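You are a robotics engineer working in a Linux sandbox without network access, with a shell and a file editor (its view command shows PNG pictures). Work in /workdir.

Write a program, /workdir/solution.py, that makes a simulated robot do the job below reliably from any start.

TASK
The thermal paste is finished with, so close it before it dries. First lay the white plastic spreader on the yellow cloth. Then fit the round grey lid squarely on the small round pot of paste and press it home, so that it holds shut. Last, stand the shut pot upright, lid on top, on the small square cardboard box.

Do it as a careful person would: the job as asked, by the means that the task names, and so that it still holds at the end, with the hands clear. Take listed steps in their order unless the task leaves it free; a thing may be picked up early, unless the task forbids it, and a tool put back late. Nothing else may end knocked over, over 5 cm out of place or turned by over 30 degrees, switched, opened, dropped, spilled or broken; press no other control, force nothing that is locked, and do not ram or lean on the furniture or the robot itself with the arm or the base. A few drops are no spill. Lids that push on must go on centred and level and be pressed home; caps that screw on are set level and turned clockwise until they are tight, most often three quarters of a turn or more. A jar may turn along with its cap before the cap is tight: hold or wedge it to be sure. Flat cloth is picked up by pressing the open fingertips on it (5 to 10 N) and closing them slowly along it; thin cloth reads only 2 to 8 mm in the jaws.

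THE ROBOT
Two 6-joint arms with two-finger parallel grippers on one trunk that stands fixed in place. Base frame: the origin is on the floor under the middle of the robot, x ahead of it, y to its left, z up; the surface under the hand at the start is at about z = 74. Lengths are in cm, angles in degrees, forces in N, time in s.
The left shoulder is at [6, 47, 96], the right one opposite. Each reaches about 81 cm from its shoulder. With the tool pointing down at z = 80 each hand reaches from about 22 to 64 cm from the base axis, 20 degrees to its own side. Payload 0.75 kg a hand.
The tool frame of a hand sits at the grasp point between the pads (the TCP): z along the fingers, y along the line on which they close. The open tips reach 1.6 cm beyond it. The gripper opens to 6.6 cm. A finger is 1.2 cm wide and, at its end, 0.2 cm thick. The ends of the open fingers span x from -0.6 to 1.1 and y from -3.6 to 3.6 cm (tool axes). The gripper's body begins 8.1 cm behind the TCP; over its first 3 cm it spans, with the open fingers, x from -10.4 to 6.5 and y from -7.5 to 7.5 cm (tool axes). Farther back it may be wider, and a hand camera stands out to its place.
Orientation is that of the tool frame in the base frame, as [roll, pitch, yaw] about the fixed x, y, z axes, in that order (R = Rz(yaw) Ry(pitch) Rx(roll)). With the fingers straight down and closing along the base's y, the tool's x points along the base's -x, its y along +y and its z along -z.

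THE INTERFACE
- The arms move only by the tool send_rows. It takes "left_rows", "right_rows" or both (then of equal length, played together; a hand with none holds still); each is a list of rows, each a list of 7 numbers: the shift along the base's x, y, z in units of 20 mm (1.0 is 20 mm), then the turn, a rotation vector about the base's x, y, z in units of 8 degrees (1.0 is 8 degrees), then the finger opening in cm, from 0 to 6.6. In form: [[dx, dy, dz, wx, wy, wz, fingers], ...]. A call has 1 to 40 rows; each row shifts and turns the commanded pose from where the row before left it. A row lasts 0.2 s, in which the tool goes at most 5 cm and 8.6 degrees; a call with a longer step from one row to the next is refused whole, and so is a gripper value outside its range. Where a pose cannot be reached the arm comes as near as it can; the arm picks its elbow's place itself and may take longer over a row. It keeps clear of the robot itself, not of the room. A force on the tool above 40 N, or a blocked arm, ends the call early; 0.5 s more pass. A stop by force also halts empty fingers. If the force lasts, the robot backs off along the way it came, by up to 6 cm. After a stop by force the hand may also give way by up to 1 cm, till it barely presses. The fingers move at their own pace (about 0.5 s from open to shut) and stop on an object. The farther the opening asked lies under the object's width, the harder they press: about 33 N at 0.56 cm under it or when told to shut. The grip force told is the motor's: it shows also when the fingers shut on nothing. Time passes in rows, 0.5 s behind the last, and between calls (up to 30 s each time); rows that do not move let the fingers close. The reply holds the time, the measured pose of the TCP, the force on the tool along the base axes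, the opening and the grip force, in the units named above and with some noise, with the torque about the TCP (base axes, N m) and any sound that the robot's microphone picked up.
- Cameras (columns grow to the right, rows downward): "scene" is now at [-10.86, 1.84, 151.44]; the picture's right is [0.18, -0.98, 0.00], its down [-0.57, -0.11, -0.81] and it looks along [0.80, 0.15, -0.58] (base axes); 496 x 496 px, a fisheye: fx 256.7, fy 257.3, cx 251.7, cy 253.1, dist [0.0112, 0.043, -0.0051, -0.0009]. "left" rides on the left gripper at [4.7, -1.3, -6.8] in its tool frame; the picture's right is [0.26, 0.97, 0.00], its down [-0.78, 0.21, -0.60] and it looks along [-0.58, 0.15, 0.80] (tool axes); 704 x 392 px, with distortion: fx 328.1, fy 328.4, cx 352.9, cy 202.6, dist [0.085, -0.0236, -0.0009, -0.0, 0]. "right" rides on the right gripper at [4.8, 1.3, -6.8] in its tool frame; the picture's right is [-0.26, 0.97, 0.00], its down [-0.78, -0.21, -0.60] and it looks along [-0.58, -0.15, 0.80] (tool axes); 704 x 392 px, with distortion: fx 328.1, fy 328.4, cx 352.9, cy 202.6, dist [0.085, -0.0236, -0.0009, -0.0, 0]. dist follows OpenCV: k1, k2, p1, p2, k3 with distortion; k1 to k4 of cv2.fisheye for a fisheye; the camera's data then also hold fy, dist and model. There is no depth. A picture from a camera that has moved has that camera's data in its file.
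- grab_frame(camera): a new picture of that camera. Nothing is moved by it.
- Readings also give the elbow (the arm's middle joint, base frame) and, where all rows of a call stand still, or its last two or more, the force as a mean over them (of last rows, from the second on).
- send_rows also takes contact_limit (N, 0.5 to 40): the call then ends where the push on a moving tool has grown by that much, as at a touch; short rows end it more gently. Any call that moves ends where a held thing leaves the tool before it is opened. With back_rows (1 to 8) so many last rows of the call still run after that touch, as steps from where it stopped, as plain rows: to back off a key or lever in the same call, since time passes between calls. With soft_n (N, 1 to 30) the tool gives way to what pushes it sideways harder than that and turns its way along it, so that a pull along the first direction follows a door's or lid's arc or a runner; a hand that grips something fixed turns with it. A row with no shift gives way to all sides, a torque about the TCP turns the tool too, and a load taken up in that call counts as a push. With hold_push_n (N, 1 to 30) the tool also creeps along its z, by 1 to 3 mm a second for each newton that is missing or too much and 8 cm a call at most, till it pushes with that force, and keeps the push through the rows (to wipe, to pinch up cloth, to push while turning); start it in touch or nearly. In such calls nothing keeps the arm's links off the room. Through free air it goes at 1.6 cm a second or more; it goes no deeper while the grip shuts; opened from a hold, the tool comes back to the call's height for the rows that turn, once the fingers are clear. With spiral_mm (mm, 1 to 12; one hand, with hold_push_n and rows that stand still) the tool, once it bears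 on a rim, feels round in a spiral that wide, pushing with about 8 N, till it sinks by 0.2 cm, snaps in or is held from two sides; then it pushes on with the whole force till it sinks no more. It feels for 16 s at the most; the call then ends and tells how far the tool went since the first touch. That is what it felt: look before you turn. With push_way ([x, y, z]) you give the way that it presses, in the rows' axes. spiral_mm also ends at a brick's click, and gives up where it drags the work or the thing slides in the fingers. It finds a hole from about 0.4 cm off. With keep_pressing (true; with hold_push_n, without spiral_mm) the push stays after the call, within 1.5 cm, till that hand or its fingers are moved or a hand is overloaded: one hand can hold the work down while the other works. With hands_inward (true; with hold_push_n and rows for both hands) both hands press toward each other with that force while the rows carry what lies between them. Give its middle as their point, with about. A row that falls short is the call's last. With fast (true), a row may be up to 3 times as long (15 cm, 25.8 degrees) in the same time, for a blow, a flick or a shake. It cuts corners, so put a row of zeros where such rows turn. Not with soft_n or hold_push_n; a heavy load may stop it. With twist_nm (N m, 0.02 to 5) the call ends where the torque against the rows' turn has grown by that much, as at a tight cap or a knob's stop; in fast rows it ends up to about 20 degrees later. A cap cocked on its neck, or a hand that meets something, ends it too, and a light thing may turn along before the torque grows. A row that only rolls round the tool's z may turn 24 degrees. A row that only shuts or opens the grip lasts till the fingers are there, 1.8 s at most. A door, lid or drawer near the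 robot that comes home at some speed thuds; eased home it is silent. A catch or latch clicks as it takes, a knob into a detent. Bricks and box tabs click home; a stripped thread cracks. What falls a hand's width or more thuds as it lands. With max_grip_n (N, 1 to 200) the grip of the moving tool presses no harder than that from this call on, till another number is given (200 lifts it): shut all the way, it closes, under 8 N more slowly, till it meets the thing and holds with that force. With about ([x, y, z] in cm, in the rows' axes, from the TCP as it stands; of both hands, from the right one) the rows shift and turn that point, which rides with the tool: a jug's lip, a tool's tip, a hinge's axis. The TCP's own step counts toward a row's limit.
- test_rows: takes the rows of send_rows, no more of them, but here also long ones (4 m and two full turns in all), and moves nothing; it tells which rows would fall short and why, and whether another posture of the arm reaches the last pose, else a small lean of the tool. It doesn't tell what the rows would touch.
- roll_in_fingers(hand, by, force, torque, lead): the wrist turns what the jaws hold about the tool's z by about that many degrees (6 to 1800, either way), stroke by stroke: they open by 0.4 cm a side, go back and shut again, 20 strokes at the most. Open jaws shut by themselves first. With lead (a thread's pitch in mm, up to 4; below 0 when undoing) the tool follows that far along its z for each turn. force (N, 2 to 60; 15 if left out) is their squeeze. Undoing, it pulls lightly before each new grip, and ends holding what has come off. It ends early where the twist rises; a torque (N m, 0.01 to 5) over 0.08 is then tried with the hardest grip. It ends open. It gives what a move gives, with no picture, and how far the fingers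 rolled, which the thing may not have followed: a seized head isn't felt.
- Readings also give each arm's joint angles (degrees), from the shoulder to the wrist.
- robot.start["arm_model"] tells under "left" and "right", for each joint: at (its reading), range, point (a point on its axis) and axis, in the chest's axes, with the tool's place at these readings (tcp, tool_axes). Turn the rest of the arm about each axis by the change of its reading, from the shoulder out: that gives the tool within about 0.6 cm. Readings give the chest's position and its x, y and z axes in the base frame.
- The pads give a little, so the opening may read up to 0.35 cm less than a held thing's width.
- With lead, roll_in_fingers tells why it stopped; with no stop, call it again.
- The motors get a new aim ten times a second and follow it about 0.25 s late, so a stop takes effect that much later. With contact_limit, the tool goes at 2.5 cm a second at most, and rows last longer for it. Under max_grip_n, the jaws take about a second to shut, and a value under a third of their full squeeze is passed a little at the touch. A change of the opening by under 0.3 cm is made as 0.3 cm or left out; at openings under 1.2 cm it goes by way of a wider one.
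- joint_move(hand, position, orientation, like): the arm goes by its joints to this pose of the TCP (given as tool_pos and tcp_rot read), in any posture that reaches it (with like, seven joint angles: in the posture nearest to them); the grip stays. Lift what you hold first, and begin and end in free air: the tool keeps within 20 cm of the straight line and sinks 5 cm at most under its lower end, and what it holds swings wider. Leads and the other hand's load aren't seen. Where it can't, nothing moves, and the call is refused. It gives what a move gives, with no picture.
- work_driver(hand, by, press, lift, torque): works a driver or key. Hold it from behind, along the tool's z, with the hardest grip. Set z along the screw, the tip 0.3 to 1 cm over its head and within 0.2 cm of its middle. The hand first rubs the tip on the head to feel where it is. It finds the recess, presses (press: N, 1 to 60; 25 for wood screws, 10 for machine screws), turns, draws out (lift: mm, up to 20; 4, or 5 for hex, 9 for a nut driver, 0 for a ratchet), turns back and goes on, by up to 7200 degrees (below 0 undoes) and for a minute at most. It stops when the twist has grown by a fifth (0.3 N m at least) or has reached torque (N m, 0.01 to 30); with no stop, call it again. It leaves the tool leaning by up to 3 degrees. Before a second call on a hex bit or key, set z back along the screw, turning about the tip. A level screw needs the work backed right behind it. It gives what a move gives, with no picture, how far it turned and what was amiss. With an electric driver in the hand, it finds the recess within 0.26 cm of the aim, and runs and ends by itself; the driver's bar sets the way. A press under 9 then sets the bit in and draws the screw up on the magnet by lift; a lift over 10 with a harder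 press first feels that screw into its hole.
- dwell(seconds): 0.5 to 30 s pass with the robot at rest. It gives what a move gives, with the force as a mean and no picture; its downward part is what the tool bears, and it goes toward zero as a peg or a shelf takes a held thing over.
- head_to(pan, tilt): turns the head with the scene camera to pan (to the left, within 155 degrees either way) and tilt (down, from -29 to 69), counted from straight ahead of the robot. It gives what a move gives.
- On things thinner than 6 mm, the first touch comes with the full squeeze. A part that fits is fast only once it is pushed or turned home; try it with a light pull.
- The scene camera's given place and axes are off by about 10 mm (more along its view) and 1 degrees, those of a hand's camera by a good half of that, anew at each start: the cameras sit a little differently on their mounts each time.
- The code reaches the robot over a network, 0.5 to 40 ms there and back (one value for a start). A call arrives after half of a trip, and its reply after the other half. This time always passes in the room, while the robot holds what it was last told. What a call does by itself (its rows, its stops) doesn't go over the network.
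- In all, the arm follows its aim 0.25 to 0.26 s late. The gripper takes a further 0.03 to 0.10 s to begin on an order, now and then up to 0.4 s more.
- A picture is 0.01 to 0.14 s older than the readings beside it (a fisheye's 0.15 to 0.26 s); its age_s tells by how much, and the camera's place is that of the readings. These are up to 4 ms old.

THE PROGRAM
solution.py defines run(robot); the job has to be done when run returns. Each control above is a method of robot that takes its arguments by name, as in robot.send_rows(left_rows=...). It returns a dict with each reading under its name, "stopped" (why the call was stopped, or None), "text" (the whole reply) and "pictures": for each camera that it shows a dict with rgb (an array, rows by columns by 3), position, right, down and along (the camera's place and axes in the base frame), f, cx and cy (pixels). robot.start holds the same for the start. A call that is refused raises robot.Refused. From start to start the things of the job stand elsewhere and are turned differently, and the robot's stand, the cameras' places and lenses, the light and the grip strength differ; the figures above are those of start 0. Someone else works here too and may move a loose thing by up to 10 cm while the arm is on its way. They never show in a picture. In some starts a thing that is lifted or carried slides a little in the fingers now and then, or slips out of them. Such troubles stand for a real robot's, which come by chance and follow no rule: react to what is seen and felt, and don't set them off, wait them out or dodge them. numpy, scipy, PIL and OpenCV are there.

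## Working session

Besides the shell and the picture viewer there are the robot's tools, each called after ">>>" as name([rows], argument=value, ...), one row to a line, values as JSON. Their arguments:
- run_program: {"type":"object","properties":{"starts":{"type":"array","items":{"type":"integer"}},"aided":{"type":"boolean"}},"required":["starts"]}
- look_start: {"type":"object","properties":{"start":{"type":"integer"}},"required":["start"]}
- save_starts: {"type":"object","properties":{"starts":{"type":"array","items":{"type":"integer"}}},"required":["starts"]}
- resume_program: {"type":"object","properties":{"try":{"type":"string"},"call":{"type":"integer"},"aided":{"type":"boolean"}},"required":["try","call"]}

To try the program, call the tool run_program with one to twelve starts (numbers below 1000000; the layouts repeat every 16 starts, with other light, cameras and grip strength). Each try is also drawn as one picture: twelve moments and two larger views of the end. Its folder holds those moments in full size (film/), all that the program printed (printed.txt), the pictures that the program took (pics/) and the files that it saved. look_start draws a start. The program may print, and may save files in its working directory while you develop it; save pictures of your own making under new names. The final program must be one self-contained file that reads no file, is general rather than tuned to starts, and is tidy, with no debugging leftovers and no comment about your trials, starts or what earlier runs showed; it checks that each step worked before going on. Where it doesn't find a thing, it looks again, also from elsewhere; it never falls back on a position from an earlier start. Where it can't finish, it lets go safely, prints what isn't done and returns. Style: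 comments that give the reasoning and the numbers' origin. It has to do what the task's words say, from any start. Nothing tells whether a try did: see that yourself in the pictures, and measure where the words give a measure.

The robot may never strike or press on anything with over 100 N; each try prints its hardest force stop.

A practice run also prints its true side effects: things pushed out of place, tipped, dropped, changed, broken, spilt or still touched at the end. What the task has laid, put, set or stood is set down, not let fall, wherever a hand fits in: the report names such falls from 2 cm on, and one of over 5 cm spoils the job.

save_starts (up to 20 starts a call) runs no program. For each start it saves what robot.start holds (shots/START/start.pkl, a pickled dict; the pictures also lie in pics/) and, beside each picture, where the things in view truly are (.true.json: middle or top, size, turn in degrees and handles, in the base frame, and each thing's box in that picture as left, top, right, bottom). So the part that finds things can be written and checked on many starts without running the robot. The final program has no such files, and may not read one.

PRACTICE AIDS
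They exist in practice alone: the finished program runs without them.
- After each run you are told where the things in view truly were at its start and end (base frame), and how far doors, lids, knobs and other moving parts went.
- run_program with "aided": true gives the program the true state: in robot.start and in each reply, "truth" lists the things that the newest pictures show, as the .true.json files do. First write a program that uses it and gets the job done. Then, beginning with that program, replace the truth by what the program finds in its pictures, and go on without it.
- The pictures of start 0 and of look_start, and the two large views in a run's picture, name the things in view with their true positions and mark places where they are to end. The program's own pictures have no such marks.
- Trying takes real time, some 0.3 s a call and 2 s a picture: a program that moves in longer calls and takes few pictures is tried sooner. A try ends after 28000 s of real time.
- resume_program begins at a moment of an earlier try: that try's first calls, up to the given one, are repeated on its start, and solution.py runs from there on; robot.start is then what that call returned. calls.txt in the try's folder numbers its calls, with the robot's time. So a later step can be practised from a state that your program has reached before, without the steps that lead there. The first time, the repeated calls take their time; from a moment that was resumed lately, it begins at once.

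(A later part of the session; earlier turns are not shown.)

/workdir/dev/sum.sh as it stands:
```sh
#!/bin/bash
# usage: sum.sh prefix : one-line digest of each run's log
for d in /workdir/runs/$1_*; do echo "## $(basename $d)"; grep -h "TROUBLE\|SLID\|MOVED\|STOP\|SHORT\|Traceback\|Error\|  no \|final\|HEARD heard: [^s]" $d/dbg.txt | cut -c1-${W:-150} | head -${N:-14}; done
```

>>> run_program(starts=[128,129,130,131,132,133,134,135,136,137,138,139], aided=true)

```text
start 128: the program ran to its end; ended at 212 s after 234 calls; force stops 0; side effects: none; picture: runs/041_start128/film.png
truly, at the start (base frame, cm): paste spreader middle [24.3, -14.5, 74.2], turned 116.0 degrees; yellow lint-free cloth middle [30.5, -1.3, 74.1], its own corners [[22.3, -9.6, 74.1], [37.7, -9.5, 74.1], [38.2, 6.0, 74.1], [22.8, 5.9, 74.1]], 100% lying open; pot of thermal paste middle [33.4, -22.6, 74.9], turned 155.0 degrees; boxed cooler middle [52.4, -38.4, 78.5], turned 178.0 degrees; lid of the paste pot middle [36.0, -34.0, 74.3], turned 0.0 degrees; yellow-tagged hard disk middle [48.8, 2.5, 75.3], turned 90.0 degrees; white-tagged hard disk middle [48.8, 14.5, 75.3], turned 90.0 degrees; usb stick middle [56.0, -18.0, 74.4], turned 0.0 degrees; network card middle [47.2, -54.9, 75.1], turned 0.0 degrees; bottle of cleaning alcohol trigger middle [60.9, 23.0, 92.0], turned to -0.0 degrees (shut 0.0, open 20.0); dusting brush middle [61.0, -56.7, 74.6], turned 90.0 degrees
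truly, at the end (base frame, cm): paste spreader middle [32.3, -1.1, 74.4], turned 57.0 degrees; yellow lint-free cloth middle [30.5, -1.2, 74.1], its own corners [[22.5, -9.5, 74.1], [37.8, -9.2, 74.1], [38.2, 6.2, 74.1], [22.8, 6.0, 74.1]], 100% lying open; pot of thermal paste middle [52.7, -38.9, 83.9], turned 129.0 degrees; boxed cooler middle [52.4, -38.4, 78.5], turned 178.0 degrees; lid of the paste pot middle [52.7, -38.9, 84.8], turned -18.0 degrees; network card middle [47.2, -54.9, 75.1], turned 0.0 degrees; dusting brush middle [61.0, -56.7, 74.6], turned 90.0 degrees; usb stick middle [56.0, -18.0, 74.4], turned 0.0 degrees; monitor power button middle [82.2, -43.0, 85.4], slid to -0.0 (shut 0.0, open 0.2); green antistatic mat top [56.0, -58.0, 74.2], turned 0.0 degrees; test monitor middle [83.8, -24.5, 93.2], turned 0.0 degrees; screw dish middle [46.0, 48.0, 74.9], turned 0.0 degrees; eight gigabyte memory module middle [45.0, -70.0, 74.4], turned 0.0 degrees; blue video plug middle [78.5, -54.0, 74.9], turned 95.0 degrees; video lead middle [79.8, -51.9, 75.2]; bottle of cleaning alcohol trigger middle [60.9, 23.0, 92.0], turned to -0.0 degrees (shut 0.0, open 20.0)
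truly, parts that move: bottle of cleaning alcohol trigger turns from 0 (shut) to 20 (open) degrees: -0 at the start, -0 to -0 on the way, -0 at the end; monitor power button slides from 0 (shut) to 2 (open) mm: -0 at the start, -0 to -0 on the way, -0 at the end; dock erase button slides from 0 (shut) to 2 (open) mm: -0 at the start, -0 to -0 on the way, -0 at the end
Trying again, since the pot is not where it was.
Done.

start 129: the program ran to its end; ended at 242 s after 209 calls; force stops 0; side effects: paste spreader was let fall 2 cm into its place; picture: runs/041_start129/film.png
truly, at the start (base frame, cm): paste spreader middle [35.1, -2.5, 74.2], turned 14.0 degrees; yellow lint-free cloth middle [35.5, 8.7, 74.1], its own corners [[27.3, 0.4, 74.1], [42.7, 0.5, 74.1], [43.2, 16.0, 74.1], [27.8, 15.9, 74.1]], 100% lying open; pot of thermal paste middle [38.5, -13.6, 74.9], turned -173.0 degrees; boxed cooler middle [64.1, -23.0, 78.5], turned 166.0 degrees; lid of the paste pot middle [41.0, -24.0, 74.3], turned 0.0 degrees; yellow-tagged hard disk middle [53.8, 12.5, 75.3], turned 90.0 degrees; white-tagged hard disk middle [53.8, 24.5, 75.3], turned 90.0 degrees; usb stick middle [61.0, -8.0, 74.4], turned 0.0 degrees; network card middle [52.2, -44.9, 75.1], turned 0.0 degrees
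truly, at the end (base frame, cm): paste spreader middle [34.8, 8.6, 74.4], turned 65.0 degrees; yellow lint-free cloth middle [35.5, 8.8, 74.1], its own corners [[27.3, 0.7, 74.1], [42.7, 0.6, 74.1], [43.3, 16.1, 74.1], [27.9, 16.1, 74.1]], 100% lying open; pot of thermal paste middle [62.5, -23.1, 83.9], turned 165.0 degrees; boxed cooler middle [64.1, -23.0, 78.5], turned 166.0 degrees; lid of the paste pot middle [62.5, -23.1, 84.8], turned -5.0 degrees; usb stick middle [61.0, -8.0, 74.4], turned 0.0 degrees; dusting brush middle [66.0, -46.7, 74.6], turned 90.0 degrees; network card middle [52.2, -44.9, 75.1], turned 0.0 degrees; test monitor middle [88.8, -14.5, 93.2], turned 0.0 degrees; green antistatic mat top [61.0, -48.0, 74.2], turned 0.0 degrees; video lead middle [84.8, -41.9, 75.2]; blue video plug middle [83.5, -44.0, 74.9], turned 95.0 degrees; bottle of cleaning alcohol trigger middle [65.9, 33.0, 92.0], turned to -0.0 degrees (shut 0.0, open 20.0); case screw middle [49.0, 56.9, 74.8], turned 0.0 degrees; white-tagged hard disk middle [53.8, 24.5, 75.3], turned 90.0 degrees; yellow-tagged hard disk middle [53.8, 12.5, 75.3], turned 90.0 degrees
truly, parts that move: bottle of cleaning alcohol trigger turns from 0 (shut) to 20 (open) degrees: -0 at the start, -0 to -0 on the way, -0 at the end; monitor power button slides from 0 (shut) to 2 (open) mm: -0 at the start, -0 to -0 on the way, -0 at the end; dock erase button slides from 0 (shut) to 2 (open) mm: -0 at the start, -0 to -0 on the way, -0 at the end
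Trying again, since the arm was stopped.
Trying again, since the arm was stopped.
Done.

start 130: the program ran to its end; ended at 158 s after 140 calls; force stops 0; side effects: none; picture: runs/041_start130/film.png
truly, at the start (base frame, cm): paste spreader middle [31.2, -16.4, 74.2], turned -125.0 degrees; yellow lint-free cloth middle [35.5, -1.3, 74.1], its own corners [[27.3, -9.6, 74.1], [42.7, -9.5, 74.1], [43.2, 6.0, 74.1], [27.8, 5.9, 74.1]], 100% lying open; pot of thermal paste middle [38.6, -21.4, 74.9], turned 105.0 degrees; boxed cooler middle [63.8, -28.4, 78.5], turned 153.0 degrees; yellow-tagged hard disk middle [53.8, 2.5, 75.3], turned 90.0 degrees; lid of the paste pot middle [41.0, -34.0, 74.3], turned 0.0 degrees; white-tagged hard disk middle [53.8, 14.5, 75.3], turned 90.0 degrees; usb stick middle [61.0, -18.0, 74.4], turned 0.0 degrees; bottle of cleaning alcohol trigger middle [65.9, 23.0, 92.0], turned to -0.0 degrees (shut 0.0, open 20.0)
truly, at the end (base frame, cm): paste spreader middle [35.1, -1.8, 74.4], turned -118.0 degrees; yellow lint-free cloth middle [35.5, -1.3, 74.1], its own corners [[27.4, -9.5, 74.1], [42.8, -9.3, 74.1], [43.2, 6.1, 74.1], [27.8, 5.9, 74.1]], 100% lying open; pot of thermal paste middle [63.3, -28.7, 83.9], turned 85.0 degrees; boxed cooler middle [63.8, -28.4, 78.5], turned 153.0 degrees; lid of the paste pot middle [63.3, -28.7, 84.8], turned -7.0 degrees; usb stick middle [61.0, -18.0, 74.4], turned 0.0 degrees; test monitor middle [88.8, -24.5, 93.2], turned 0.0 degrees; dusting brush middle [66.0, -56.7, 74.6], turned 90.0 degrees; network card middle [52.2, -54.9, 75.1], turned 0.0 degrees; yellow-tagged hard disk middle [53.8, 2.5, 75.3], turned 90.0 degrees; video lead middle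 [84.8, -51.9, 75.2]; blue video plug middle [83.5, -54.0, 74.9], turned 95.0 degrees; screw dish middle [51.0, 48.0, 74.9], turned 0.0 degrees; green antistatic mat top [61.0, -58.0, 74.2], turned 0.0 degrees; bottle of cleaning alcohol trigger middle [65.9, 23.0, 92.0], turned to -0.0 degrees (shut 0.0, open 20.0); test monitor cord middle [93.7, -5.2, 77.7]
truly, parts that move: bottle of cleaning alcohol trigger turns from 0 (shut) to 20 (open) degrees: -0 at the start, -0 to -0 on the way, -0 at the end; monitor power button slides from 0 (shut) to 2 (open) mm: -0 at the start, -0 to -0 on the way, -0 at the end
Done.

start 131: the program ran to its end; ended at 170 s after 148 calls; force stops 0; side effects: none; picture: runs/041_start131/film.png
truly, at the start (base frame, cm): paste spreader middle [34.7, -21.6, 74.2], turned 116.0 degrees; yellow lint-free cloth middle [40.5, -1.3, 74.1], its own corners [[32.3, -9.6, 74.1], [47.7, -9.5, 74.1], [48.2, 6.0, 74.1], [32.8, 5.9, 74.1]], 100% lying open; pot of thermal paste middle [44.9, -25.5, 74.9], turned 103.0 degrees; boxed cooler middle [57.6, -31.4, 78.5], turned 64.0 degrees; lid of the paste pot middle [46.0, -34.0, 74.3], turned 0.0 degrees; network card middle [57.2, -54.9, 75.1], turned 0.0 degrees; usb stick middle [66.0, -18.0, 74.4], turned 0.0 degrees; yellow-tagged hard disk middle [58.8, 2.5, 75.3], turned 90.0 degrees; white-tagged hard disk middle [58.8, 14.5, 75.3], turned 90.0 degrees
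truly, at the end (base frame, cm): paste spreader middle [42.7, 0.2, 74.4], turned 54.0 degrees; yellow lint-free cloth middle [40.6, -1.2, 74.1], its own corners [[32.4, -9.3, 74.1], [47.8, -9.3, 74.1], [48.3, 6.2, 74.1], [33.0, 6.1, 74.1]], 100% lying open; pot of thermal paste middle [57.3, -31.0, 83.9], turned 90.0 degrees; boxed cooler middle [57.6, -31.4, 78.5], turned 64.0 degrees; lid of the paste pot middle [57.3, -31.0, 84.8], turned -4.0 degrees; usb stick middle [66.0, -18.0, 74.4], turned 0.0 degrees; network card middle [57.2, -54.9, 75.1], turned 0.0 degrees; dusting brush middle [71.0, -56.7, 74.6], turned 90.0 degrees; yellow-tagged hard disk middle [58.8, 2.5, 75.3], turned 90.0 degrees; test monitor middle [93.8, -24.5, 93.2], turned 0.0 degrees; green antistatic mat top [66.0, -58.0, 74.2], turned 0.0 degrees; screw dish middle [56.0, 48.0, 74.9], turned 0.0 degrees; eight gigabyte memory module middle [55.0, -70.0, 74.4], turned 0.0 degrees
truly, parts that move: bottle of cleaning alcohol trigger turns from 0 (shut) to 20 (open) degrees: -0 at the start, -0 to -0 on the way, -0 at the end; dock erase button slides from 0 (shut) to 2 (open) mm: -0 at the start, -0 to -0 on the way, -0 at the end; dock test button slides from 0 (shut) to 2 (open) mm: -0 at the start, -0 to -0 on the way, -0 at the end
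Done.

start 132: the program ran to its end; ended at 165 s after 160 calls; force stops 0; side effects: none; picture: runs/041_start132/film.png
truly, at the start (base frame, cm): paste spreader middle [28.0, -18.4, 74.2], turned -137.0 degrees; yellow lint-free cloth middle [30.5, 3.7, 74.1], its own corners [[22.3, -4.6, 74.1], [37.7, -4.5, 74.1], [38.2, 11.0, 74.1], [22.8, 10.9, 74.1]], 100% lying open; pot of thermal paste middle [35.9, -20.5, 74.9], turned 50.0 degrees; boxed cooler middle [50.0, -28.6, 78.5], turned -29.0 degrees; lid of the paste pot middle [36.0, -29.0, 74.3], turned 0.0 degrees; network card middle [47.2, -49.9, 75.1], turned 0.0 degrees; yellow-tagged hard disk middle [48.8, 7.5, 75.3], turned 90.0 degrees; dusting brush middle [61.0, -51.7, 74.6], turned 90.0 degrees; usb stick middle [56.0, -13.0, 74.4], turned 0.0 degrees; white-tagged hard disk middle [48.8, 19.5, 75.3], turned 90.0 degrees; eight gigabyte memory module middle [45.0, -65.0, 74.4], turned 0.0 degrees; green antistatic mat top [56.0, -53.0, 74.2], turned 0.0 degrees; monitor power button middle [82.2, -38.0, 85.4], slid to -0.0 (shut 0.0, open 0.2)
truly, at the end (base frame, cm): paste spreader middle [28.7, 3.9, 74.4], turned -116.0 degrees; yellow lint-free cloth middle [30.2, 3.6, 74.1], its own corners [[22.0, -4.6, 74.1], [37.4, -4.5, 74.1], [37.8, 11.0, 74.1], [22.4, 10.8, 74.1]], 100% lying open; pot of thermal paste middle [50.2, -28.1, 83.9], turned 35.0 degrees; boxed cooler middle [50.0, -28.6, 78.5], turned -29.0 degrees; lid of the paste pot middle [50.2, -28.1, 84.8], turned -9.0 degrees; usb stick middle [56.0, -13.0, 74.4], turned 0.0 degrees; network card middle [47.2, -49.9, 75.1], turned 0.0 degrees; dusting brush middle [61.0, -51.7, 74.6], turned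 90.0 degrees; monitor power button middle [82.2, -38.0, 85.4], slid to -0.0 (shut 0.0, open 0.2); test monitor middle [83.8, -19.5, 93.2], turned 0.0 degrees; bottle of cleaning alcohol trigger middle [60.9, 28.0, 92.0], turned to -0.0 degrees (shut 0.0, open 20.0); case screw middle [44.0, 51.9, 74.8], turned 0.0 degrees; case screw middle [44.0, 54.2, 74.8], turned 51.0 degrees; case screw middle [46.0, 52.1, 74.8], turned 17.0 degrees; screw dish middle [46.0, 53.0, 74.9], turned 0.0 degrees; case screw middle [46.0, 54.0, 74.8], turned 68.0 degrees
truly, parts that move: monitor power button slides from 0 (shut) to 2 (open) mm: -0 at the start, -0 to -0 on the way, -0 at the end; bottle of cleaning alcohol trigger turns from 0 (shut) to 20 (open) degrees: -0 at the start, -0 to -0 on the way, -0 at the end
Done.

start 133: the program ran to its end; ended at 164 s after 144 calls; force stops 0; side effects: none; picture: runs/041_start133/film.png
truly, at the start (base frame, cm): paste spreader middle [40.0, -12.8, 74.2], turned 13.0 degrees; yellow lint-free cloth middle [35.5, 3.7, 74.1], its own corners [[27.3, -4.6, 74.1], [42.7, -4.5, 74.1], [43.2, 11.0, 74.1], [27.8, 10.9, 74.1]], 100% lying open; pot of thermal paste middle [33.3, -20.6, 74.9], turned -12.0 degrees; boxed cooler middle [67.1, -29.2, 78.5], turned -26.0 degrees; lid of the paste pot middle [41.0, -29.0, 74.3], turned 0.0 degrees; yellow-tagged hard disk middle [53.8, 7.5, 75.3], turned 90.0 degrees; network card middle [52.2, -49.9, 75.1], turned 0.0 degrees; white-tagged hard disk middle [53.8, 19.5, 75.3], turned 90.0 degrees; dusting brush middle [66.0, -51.7, 74.6], turned 90.0 degrees; bottle of cleaning alcohol trigger middle [65.9, 28.0, 92.0], turned to -0.0 degrees (shut 0.0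, open 20.0); usb stick middle [61.0, -13.0, 74.4], turned 0.0 degrees; eight gigabyte memory module middle [50.0, -65.0, 74.4], turned 0.0 degrees; green antistatic mat top [61.0, -53.0, 74.2], turned 0.0 degrees
truly, at the end (base frame, cm): paste spreader middle [35.8, 3.0, 74.4], turned 61.0 degrees; yellow lint-free cloth middle [35.6, 3.7, 74.1], its own corners [[27.4, -4.5, 74.1], [42.8, -4.4, 74.1], [43.2, 11.0, 74.1], [27.8, 10.9, 74.1]], 100% lying open; pot of thermal paste middle [65.7, -29.4, 83.9], turned -42.0 degrees; boxed cooler middle [67.1, -29.2, 78.5], turned -26.0 degrees; lid of the paste pot middle [65.7, -29.4, 84.8], turned -10.0 degrees; usb stick middle [61.0, -13.0, 74.4], turned 0.0 degrees; monitor power button middle [87.2, -38.0, 85.4], slid to -0.0 (shut 0.0, open 0.2); dusting brush middle [66.0, -51.7, 74.6], turned 90.0 degrees; test monitor middle [88.8, -19.5, 93.2], turned 0.0 degrees; network card middle [52.2, -49.9, 75.1], turned 0.0 degrees; video lead middle [84.8, -46.9, 75.2]; blue video plug middle [83.5, -49.0, 74.9], turned 95.0 degrees; green antistatic mat top [61.0, -53.0, 74.2], turned 0.0 degrees; case screw middle [49.0, 51.9, 74.8], turned 0.0 degrees; case screw middle [49.0, 54.2, 74.8], turned 51.0 degrees; case screw middle [51.0, 52.1, 74.8], turned 17.0 degrees
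truly, parts that move: bottle of cleaning alcohol trigger turns from 0 (shut) to 20 (open) degrees: -0 at the start, -0 to -0 on the way, -0 at the end; monitor power button slides from 0 (shut) to 2 (open) mm: -0 at the start, -0 to -0 on the way, -0 at the end; dock erase button slides from 0 (shut) to 2 (open) mm: -0 at the start, -0 to -0 on the way, -0 at the end
Done.

start 134: the program ran to its end; ended at 172 s after 152 calls; force stops 0; side effects: none; picture: runs/041_start134/film.png
truly, at the start (base frame, cm): paste spreader middle [38.3, -10.6, 74.2], turned 172.0 degrees; yellow lint-free cloth middle [35.5, 3.7, 74.1], its own corners [[27.3, -4.6, 74.1], [42.7, -4.5, 74.1], [43.2, 11.0, 74.1], [27.8, 10.9, 74.1]], 100% lying open; pot of thermal paste middle [32.9, -16.3, 74.9], turned 39.0 degrees; boxed cooler middle [53.7, -23.7, 78.5], turned 18.0 degrees; lid of the paste pot middle [41.0, -29.0, 74.3], turned 0.0 degrees; yellow-tagged hard disk middle [53.8, 7.5, 75.3], turned 90.0 degrees; white-tagged hard disk middle [53.8, 19.5, 75.3], turned 90.0 degrees; network card middle [52.2, -49.9, 75.1], turned 0.0 degrees; usb stick middle [61.0, -13.0, 74.4], turned 0.0 degrees; bottle of cleaning alcohol middle [69.0, 28.0, 85.2], turned 0.0 degrees
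truly, at the end (base frame, cm): paste spreader middle [35.5, 3.2, 74.4], turned -117.0 degrees; yellow lint-free cloth middle [35.4, 3.7, 74.1], its own corners [[27.3, -4.6, 74.1], [42.7, -4.4, 74.1], [43.1, 11.1, 74.1], [27.7, 10.9, 74.1]], 100% lying open; pot of thermal paste middle [52.7, -23.6, 83.9], turned 18.0 degrees; boxed cooler middle [53.7, -23.7, 78.5], turned 18.0 degrees; lid of the paste pot middle [52.7, -23.6, 84.8], turned 0.0 degrees; usb stick middle [61.0, -13.0, 74.4], turned 0.0 degrees; network card middle [52.2, -49.9, 75.1], turned 0.0 degrees; dusting brush middle [66.0, -51.7, 74.6], turned 90.0 degrees; yellow-tagged hard disk middle [53.8, 7.5, 75.3], turned 90.0 degrees; test monitor middle [88.8, -19.5, 93.2], turned 0.0 degrees; case screw middle [49.0, 51.9, 74.8], turned 0.0 degrees; case screw middle [49.0, 54.2, 74.8], turned 51.0 degrees; case screw middle [51.0, 52.1, 74.8], turned 17.0 degrees; screw dish middle [51.0, 53.0, 74.9], turned 0.0 degrees; bottle of cleaning alcohol trigger middle [65.9, 28.0, 92.0], turned to -0.0 degrees (shut 0.0, open 20.0); case screw middle [51.0, 54.0, 74.8], turned 68.0 degrees
truly, parts that move: bottle of cleaning alcohol trigger turns from 0 (shut) to 20 (open) degrees: -0 at the start, -0 to -0 on the way, -0 at the end; dock erase button slides from 0 (shut) to 2 (open) mm: -0 at the start, -0 to -0 on the way, -0 at the end
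Done.

start 135: the program ran to its end; ended at 165 s after 152 calls; force stops 0; side effects: none; picture: runs/041_start135/film.png
truly, at the start (base frame, cm): paste spreader middle [31.7, -11.0, 74.2], turned -26.0 degrees; yellow lint-free cloth middle [30.5, 3.7, 74.1], its own corners [[22.3, -4.6, 74.1], [37.7, -4.5, 74.1], [38.2, 11.0, 74.1], [22.8, 10.9, 74.1]], 100% lying open; pot of thermal paste middle [33.2, -21.4, 74.9], turned -148.0 degrees; boxed cooler middle [53.9, -29.0, 78.5], turned 172.0 degrees; lid of the paste pot middle [36.0, -29.0, 74.3], turned 0.0 degrees; yellow-tagged hard disk middle [48.8, 7.5, 75.3], turned 90.0 degrees; white-tagged hard disk middle [48.8, 19.5, 75.3], turned 90.0 degrees; network card middle [47.2, -49.9, 75.1], turned 0.0 degrees; usb stick middle [56.0, -13.0, 74.4], turned 0.0 degrees; dusting brush middle [61.0, -51.7, 74.6], turned 90.0 degrees; bottle of cleaning alcohol middle [64.0, 28.0, 85.2], turned 0.0 degrees; dock erase button middle [73.8, 12.0, 80.1], slid to -0.0 (shut 0.0, open 0.2); eight gigabyte memory module middle [45.0, -65.0, 74.4], turned 0.0 degrees; dock test button middle [73.8, 18.0, 80.1], slid to -0.0 (shut 0.0, open 0.2)
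truly, at the end (base frame, cm): paste spreader middle [29.1, 4.6, 74.4], turned 68.0 degrees; yellow lint-free cloth middle [30.5, 3.8, 74.1], its own corners [[22.2, -4.3, 74.1], [37.6, -4.3, 74.1], [38.2, 11.1, 74.1], [22.9, 11.0, 74.1]], 100% lying open; pot of thermal paste middle [54.4, -28.7, 83.9], turned -160.0 degrees; boxed cooler middle [53.9, -29.0, 78.5], turned 172.0 degrees; lid of the paste pot middle [54.4, -28.7, 84.8], turned -10.0 degrees; usb stick middle [56.0, -13.0, 74.4], turned 0.0 degrees; network card middle [47.2, -49.9, 75.1], turned 0.0 degrees; dusting brush middle [61.0, -51.7, 74.6], turned 90.0 degrees; monitor power button middle [82.2, -38.0, 85.4], slid to -0.0 (shut 0.0, open 0.2); test monitor middle [83.8, -19.5, 93.2], turned 0.0 degrees; bottle of cleaning alcohol trigger middle [60.9, 28.0, 92.0], turned to -0.0 degrees (shut 0.0, open 20.0); case screw middle [44.0, 51.9, 74.8], turned 0.0 degrees; green antistatic mat top [56.0, -53.0, 74.2], turned 0.0 degrees; case screw middle [46.0, 52.1, 74.8], turned 17.0 degrees; video lead middle [79.8, -46.9, 75.2]; blue video plug middle [78.5, -49.0, 74.9], turned 95.0 degrees
truly, parts that move: dock erase button slides from 0 (shut) to 2 (open) mm: -0 at the start, -0 to -0 on the way, -0 at the end; dock test button slides from 0 (shut) to 2 (open) mm: -0 at the start, -0 to -0 on the way, -0 at the end; bottle of cleaning alcohol trigger turns from 0 (shut) to 20 (open) degrees: -0 at the start, -0 to -0 on the way, -0 at the end; monitor power button slides from 0 (shut) to 2 (open) mm: -0 at the start, -0 to -0 on the way, -0 at the end
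Done.

start 136: the program ran to its end; ended at 152 s after 140 calls; force stops 0; side effects: none; picture: runs/041_start136/film.png
truly, at the start (base frame, cm): paste spreader middle [37.8, -10.0, 74.2], turned 50.0 degrees; yellow lint-free cloth middle [35.5, 3.7, 74.1], its own corners [[27.3, -4.6, 74.1], [42.7, -4.5, 74.1], [43.2, 11.0, 74.1], [27.8, 10.9, 74.1]], 100% lying open; pot of thermal paste middle [38.3, -17.5, 74.9], turned 67.0 degrees; boxed cooler middle [65.2, -26.4, 78.5], turned 106.0 degrees; lid of the paste pot middle [41.0, -29.0, 74.3], turned 0.0 degrees; yellow-tagged hard disk middle [53.8, 7.5, 75.3], turned 90.0 degrees; network card middle [52.2, -49.9, 75.1], turned 0.0 degrees; white-tagged hard disk middle [53.8, 19.5, 75.3], turned 90.0 degrees; usb stick middle [61.0, -13.0, 74.4], turned 0.0 degrees; bottle of cleaning alcohol trigger middle [65.9, 28.0, 92.0], turned to -0.0 degrees (shut 0.0, open 20.0); dusting brush middle [66.0, -51.7, 74.6], turned 90.0 degrees; eight gigabyte memory module middle [50.0, -65.0, 74.4], turned 0.0 degrees
truly, at the end (base frame, cm): paste spreader middle [33.8, 5.0, 74.4], turned 63.0 degrees; yellow lint-free cloth middle [35.4, 3.7, 74.1], its own corners [[27.2, -4.5, 74.1], [42.6, -4.4, 74.1], [43.1, 11.0, 74.1], [27.8, 10.9, 74.1]], 100% lying open; pot of thermal paste middle [63.8, -24.3, 83.9], turned 42.0 degrees; boxed cooler middle [65.2, -26.4, 78.5], turned 106.0 degrees; lid of the paste pot middle [63.8, -24.3, 84.8], turned -9.0 degrees; usb stick middle [61.0, -13.0, 74.4], turned 0.0 degrees; test monitor middle [88.8, -19.5, 93.2], turned 0.0 degrees; dusting brush middle [66.0, -51.7, 74.6], turned 90.0 degrees; network card middle [52.2, -49.9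, 75.1], turned 0.0 degrees; video lead middle [84.8, -46.9, 75.2]; yellow-tagged hard disk middle [53.8, 7.5, 75.3], turned 90.0 degrees; blue video plug middle [83.5, -49.0, 74.9], turned 95.0 degrees; green antistatic mat top [61.0, -53.0, 74.2], turned 0.0 degrees; screw dish middle [51.0, 53.0, 74.9], turned 0.0 degrees; bottle of cleaning alcohol trigger middle [65.9, 28.0, 92.0], turned to -0.0 degrees (shut 0.0, open 20.0); dock erase button middle [78.8, 12.0, 80.1], slid to -0.0 (shut 0.0, open 0.2)
truly, parts that move: bottle of cleaning alcohol trigger turns from 0 (shut) to 20 (open) degrees: -0 at the start, -0 to -0 on the way, -0 at the end; monitor power button slides from 0 (shut) to 2 (open) mm: -0 at the start, -0 to -0 on the way, -0 at the end; dock erase button slides from 0 (shut) to 2 (open) mm: -0 at the start, -0 to -0 on the way, -0 at the end
Done.

start 137: the program ran to its end; ended at 173 s after 159 calls; force stops 0; side effects: none; picture: runs/041_start137/film.png
truly, at the start (base frame, cm): paste spreader middle [45.8, -14.2, 74.2], turned 54.0 degrees; yellow lint-free cloth middle [40.5, 3.7, 74.1], its own corners [[32.3, -4.6, 74.1], [47.7, -4.5, 74.1], [48.2, 11.0, 74.1], [32.8, 10.9, 74.1]], 100% lying open; pot of thermal paste middle [37.6, -26.3, 74.9], turned 172.0 degrees; boxed cooler middle [70.9, -30.5, 78.5], turned 93.0 degrees; lid of the paste pot middle [46.0, -29.0, 74.3], turned 0.0 degrees; yellow-tagged hard disk middle [58.8, 7.5, 75.3], turned 90.0 degrees; white-tagged hard disk middle [58.8, 19.5, 75.3], turned 90.0 degrees; bottle of cleaning alcohol trigger middle [70.9, 28.0, 92.0], turned to -0.0 degrees (shut 0.0, open 20.0); usb stick middle [66.0, -13.0, 74.4], turned 0.0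 degrees
truly, at the end (base frame, cm): paste spreader middle [39.4, 2.1, 74.4], turned 55.0 degrees; yellow lint-free cloth middle [40.8, 3.5, 74.1], its own corners [[32.2, -4.3, 74.1], [47.5, -5.0, 74.1], [48.8, 10.4, 74.1], [33.5, 11.0, 74.1]], 100% lying open; pot of thermal paste middle [68.7, -31.0, 83.9], turned 152.0 degrees; boxed cooler middle [70.9, -30.5, 78.5], turned 93.0 degrees; lid of the paste pot middle [68.7, -31.0, 84.8], turned -15.0 degrees; usb stick middle [66.0, -13.0, 74.4], turned 0.0 degrees; dusting brush middle [71.0, -51.7, 74.6], turned 90.0 degrees; network card middle [57.2, -49.9, 75.1], turned 0.0 degrees; monitor power button middle [92.2, -38.0, 85.4], slid to -0.0 (shut 0.0, open 0.2); test monitor middle [93.8, -19.5, 93.2], turned 0.0 degrees; green antistatic mat top [66.0, -53.0, 74.2], turned 0.0 degrees; video lead middle [89.8, -46.9, 75.2]; blue video plug middle [88.5, -49.0, 74.9], turned 95.0 degrees; eight gigabyte memory module middle [55.0, -65.0, 74.4], turned 0.0 degrees; case screw middle [54.0, 51.9, 74.8], turned 0.0 degrees; case screw middle [54.0, 54.2, 74.8], turned 51.0 degrees
truly, parts that move: bottle of cleaning alcohol trigger turns from 0 (shut) to 20 (open) degrees: -0 at the start, -0 to -0 on the way, -0 at the end; monitor power button slides from 0 (shut) to 2 (open) mm: -0 at the start, -0 to -0 on the way, -0 at the end; dock erase button slides from 0 (shut) to 2 (open) mm: -0 at the start, -0 to -0 on the way, -0 at the end
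Done.

start 138: the program ran to its end; ended at 171 s after 149 calls; force stops 0; side effects: none; picture: runs/041_start138/film.png
truly, at the start (base frame, cm): paste spreader middle [36.2, -8.5, 74.2], turned 145.0 degrees; yellow lint-free cloth middle [40.5, 3.7, 74.1], its own corners [[32.3, -4.6, 74.1], [47.7, -4.5, 74.1], [48.2, 11.0, 74.1], [32.8, 10.9, 74.1]], 100% lying open; pot of thermal paste middle [34.9, -21.2, 74.9], turned 144.0 degrees; boxed cooler middle [72.2, -32.3, 78.5], turned 90.0 degrees; lid of the paste pot middle [46.0, -29.0, 74.3], turned 0.0 degrees; yellow-tagged hard disk middle [58.8, 7.5, 75.3], turned 90.0 degrees; white-tagged hard disk middle [58.8, 19.5, 75.3], turned 90.0 degrees; network card middle [57.2, -49.9, 75.1], turned 0.0 degrees
truly, at the end (base frame, cm): paste spreader middle [39.0, 1.7, 74.4], turned -123.0 degrees; yellow lint-free cloth middle [40.5, 3.7, 74.1], its own corners [[32.3, -4.6, 74.1], [47.7, -4.5, 74.1], [48.2, 11.0, 74.1], [32.8, 10.9, 74.1]], 100% lying open; pot of thermal paste middle [69.5, -32.6, 83.9], turned 116.0 degrees; boxed cooler middle [72.2, -32.3, 78.5], turned 90.0 degrees; lid of the paste pot middle [69.5, -32.6, 84.8], turned -13.0 degrees; dusting brush middle [71.0, -51.7, 74.6], turned 90.0 degrees; monitor power button middle [92.2, -38.0, 85.4], slid to -0.0 (shut 0.0, open 0.2); network card middle [57.2, -49.9, 75.1], turned 0.0 degrees; usb stick middle [66.0, -13.0, 74.4], turned 0.0 degrees; test monitor middle [93.8, -19.5, 93.2], turned 0.0 degrees; green antistatic mat top [66.0, -53.0, 74.2], turned 0.0 degrees; blue video plug middle [88.5, -49.0, 74.9], turned 95.0 degrees; video lead middle [89.8, -46.9, 75.2]; eight gigabyte memory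 module middle [55.0, -65.0, 74.4], turned 0.0 degrees; screw dish middle [56.0, 53.0, 74.9], turned 0.0 degrees
truly, parts that move: bottle of cleaning alcohol trigger turns from 0 (shut) to 20 (open) degrees: -0 at the start, -0 to -0 on the way, -0 at the end; monitor power button slides from 0 (shut) to 2 (open) mm: -0 at the start, -0 to -0 on the way, -0 at the end; dock erase button slides from 0 (shut) to 2 (open) mm: -0 at the start, -0 to -0 on the way, -0 at the end
Done.

start 139: the program ran to its end; ended at 192 s after 170 calls; force stops 0; side effects: none; picture: runs/041_start139/film.png
truly, at the start (base frame, cm): paste spreader middle [33.6, -6.6, 74.2], turned 8.0 degrees; yellow lint-free cloth middle [35.5, 8.7, 74.1], its own corners [[27.3, 0.4, 74.1], [42.7, 0.5, 74.1], [43.2, 16.0, 74.1], [27.8, 15.9, 74.1]], 100% lying open; pot of thermal paste middle [32.3, -17.7, 74.9], turned 174.0 degrees; boxed cooler middle [60.9, -20.3, 78.5], turned 18.0 degrees; lid of the paste pot middle [41.0, -24.0, 74.3], turned 0.0 degrees; yellow-tagged hard disk middle [53.8, 12.5, 75.3], turned 90.0 degrees; white-tagged hard disk middle [53.8, 24.5, 75.3], turned 90.0 degrees; usb stick middle [61.0, -8.0, 74.4], turned 0.0 degrees; network card middle [52.2, -44.9, 75.1], turned 0.0 degrees; bottle of cleaning alcohol trigger middle [65.9, 33.0, 92.0], turned to -0.0 degrees (shut 0.0, open 20.0); dusting brush middle [66.0, -46.7, 74.6], turned 90.0 degrees
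truly, at the end (base frame, cm): paste spreader middle [35.2, 8.0, 74.4], turned 65.0 degrees; yellow lint-free cloth middle [35.6, 8.8, 74.1], its own corners [[27.3, 0.7, 74.1], [42.7, 0.6, 74.1], [43.4, 16.0, 74.1], [28.1, 16.1, 74.1]], 100% lying open; pot of thermal paste middle [59.9, -20.1, 83.9], turned 153.0 degrees; boxed cooler middle [60.9, -20.3, 78.5], turned 18.0 degrees; lid of the paste pot middle [59.9, -20.1, 84.8], turned -6.0 degrees; usb stick middle [61.0, -8.0, 74.4], turned 0.0 degrees; network card middle [52.2, -44.9, 75.1], turned 0.0 degrees; dusting brush middle [66.0, -46.7, 74.6], turned 90.0 degrees; test monitor middle [88.8, -14.5, 93.2], turned 0.0 degrees; monitor power button middle [87.2, -33.0, 85.4], slid to -0.0 (shut 0.0, open 0.2); yellow-tagged hard disk middle [53.8, 12.5, 75.3], turned 90.0 degrees; green antistatic mat top [61.0, -48.0, 74.2], turned 0.0 degrees; video lead middle [84.8, -41.9, 75.2]; bottle of cleaning alcohol trigger middle [65.9, 33.0, 92.0], turned to -0.0 degrees (shut 0.0, open 20.0); blue video plug middle [83.5, -44.0, 74.9], turned 95.0 degrees; case screw middle [49.0, 56.9, 74.8], turned 0.0 degrees
truly, parts that move: bottle of cleaning alcohol trigger turns from 0 (shut) to 20 (open) degrees: -0 at the start, -0 to -0 on the way, -0 at the end; monitor power button slides from 0 (shut) to 2 (open) mm: -0 at the start, -0 to -0 on the way, -0 at the end; dock erase button slides from 0 (shut) to 2 (open) mm: -0 at the start, -0 to -0 on the way, -0 at the end
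Trying again, since the fingers missed the spreader.
Done.
```

```bash
cd /workdir && W=200 dev/sum.sh 041; grep -c AGAIN runs/041_*/dbg.txt | tr '\n' ' '
```

```text
## 041_start128
   58 SLID paste spreader [-0.61 -0.47  1.92] [-0.5  -0.79  2.25] [32.2, -1.6, 74.9] 2 w 0.67
   74 MOVED pot of thermal paste [33.4, -22.6, 74.9] [39.3, -24.1, 74.9] 0 tcp [ 32.92 -23.35  81.04]
   74 TROUBLE the pot is not where it was
   75 MOVED pot of thermal paste [39.3, -24.1, 74.9] [42.5, -25.0, 74.9] 0 tcp [ 32.88 -23.4   80.95]
  149 SLID lid of the paste pot [ 0.62 -0.33  0.29] [ 0.99 -0.31  1.34] [41.9, -25.1, 76.7] 3 w 4.10
  212 final [ 0.04 -0.55  1.87] 1.56 0.94 Tpot[52.7, -38.9, 83.9]0 Tlid[52.7, -38.9, 84.8]0 Tbox[52.4, -38.4, 78.5]0
## 041_start129
   50 SLID paste spreader [ 0.25 -0.12  1.72] [ 0.93 -0.7   4.43] [35.5, -2.3, 74.2] 0 w 0.00
   50 STOP stopped in row 4 (right hand): the held thing left the tool; the commanded pose is now the measured one
   50 SHORT [] [35.05 -1.75 78.72] [35.49 -0.85 81.06]
   50 TROUBLE the arm was stopped
   83 SLID paste spreader [ 0.38 -0.14  1.81] [ 0.72 -0.15  2.32] [34.8, 8.0, 74.4] 0 w 0.00
   83 STOP stopped in row 5 (right hand): the held thing left the tool; the commanded pose is now the measured one
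   83 SHORT [] [34.7   8.14 76.83] [34.53  7.94 75.93]
   83 TROUBLE the arm was stopped
  125 MOVED paste spreader [34.9, 8.5, 76.8] [34.8, 8.6, 74.4] 0 tcp [34.71  8.38 78.59]
  207 SLID lid of the paste pot [0.03 0.06 0.03] [ 0.19 -0.22  0.37] [38.7, -14.2, 88.2] 11 w 3.96
  242 final [-0.46  1.15  2.61] 1.31 0.88 Tpot[62.5, -23.1, 83.9]0 Tlid[62.5, -23.1, 84.8]0 Tbox[64.1, -23.0, 78.5]0
## 041_start130
  158 final [ 0.18 -0.42  3.63] 1.25 0.92 Tpot[63.3, -28.7, 83.9]0 Tlid[63.3, -28.7, 84.8]0 Tbox[63.8, -28.4, 78.5]0
## 041_start131
  170 final [ 0.2  -0.03  2.58] 0.93 0.93 Tpot[57.3, -31.0, 83.9]0 Tlid[57.3, -31.0, 84.8]0 Tbox[57.6, -31.4, 78.5]0
## 041_start132
  165 final [0.71 0.47 2.29] 2.94 0.96 Tpot[50.2, -28.1, 83.9]0 Tlid[50.2, -28.1, 84.8]0 Tbox[50.0, -28.6, 78.5]0
## 041_start133
  164 final [-0.95  0.74  2.45] 0.77 0.96 Tpot[65.7, -29.4, 83.9]0 Tlid[65.7, -29.4, 84.8]0 Tbox[67.1, -29.2, 78.5]0
## 041_start134
  172 final [ 0.22 -0.28  1.65] 0.54 0.93 Tpot[52.7, -23.6, 83.9]0 Tlid[52.7, -23.6, 84.8]0 Tbox[53.7, -23.7, 78.5]0
## 041_start135
   54 SLID paste spreader [-0.12  0.44  1.74] [-0.27  0.06  2.11] [29.2, 4.1, 77.1] 4 w 0.68
  165 final [ 0.66 -0.21  2.19] 1.80 0.90 Tpot[54.4, -28.7, 83.9]0 Tlid[54.4, -28.7, 84.8]0 Tbox[53.9, -29.0, 78.5]0
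## 041_start136
   85 SLID lid of the paste pot [-0.02  0.77  1.87] [-0.19 -0.12  1.75] [38.9, -17.6, 79.2] 10 w 4.10
  146 SLID lid of the paste pot [0.15 0.31 0.45] [0.38 0.16 0.12] [63.8, -24.4, 84.8] 1 w 3.90
  152 final [-0.34  0.6   2.08] 2.82 0.99 Tpot[63.8, -24.3, 83.9]0 Tlid[63.8, -24.3, 84.8]0 Tbox[65.2, -26.4, 78.5]0
## 041_start137
  173 final [-2.   -0.34  2.03] 0.99 0.91 Tpot[68.7, -31.0, 83.9]0 Tlid[68.7, -31.0, 84.8]0 Tbox[70.9, -30.5, 78.5]0
## 041_start138
   56 SLID paste spreader [ 0.9  -0.25  1.44] [ 1.82 -0.43  1.43] [38.8, 1.2, 77.6] 4 w 0.67
  171 final [-2.36 -0.51  2.43] 0.90 0.97 Tpot[69.5, -32.6, 83.9]0 Tlid[69.5, -32.6, 84.8]0 Tbox[72.2, -32.3, 78.5]0
## 041_start139
   45 TROUBLE the fingers missed the spreader
  192 final [ 0.12 -0.1   2.37] 0.59 0.95 Tpot[59.9, -20.1, 83.9]0 Tlid[59.9, -20.1, 84.8]0 Tbox[60.9, -20.3, 78.5]0
runs/041_start128/dbg.txt:0 runs/041_start129/dbg.txt:0 runs/041_start130/dbg.txt:0 runs/041_start131/dbg.txt:0 runs/041_start132/dbg.txt:1 runs/041_start133/dbg.txt:0 runs/041_start134/dbg.txt:0 runs/041_start135/dbg.txt:0 runs/041_start136/dbg.txt:0 runs/041_start137/dbg.txt:0 runs/041_start138/dbg.txt:0 runs/041_start139/dbg.txt:0 
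```

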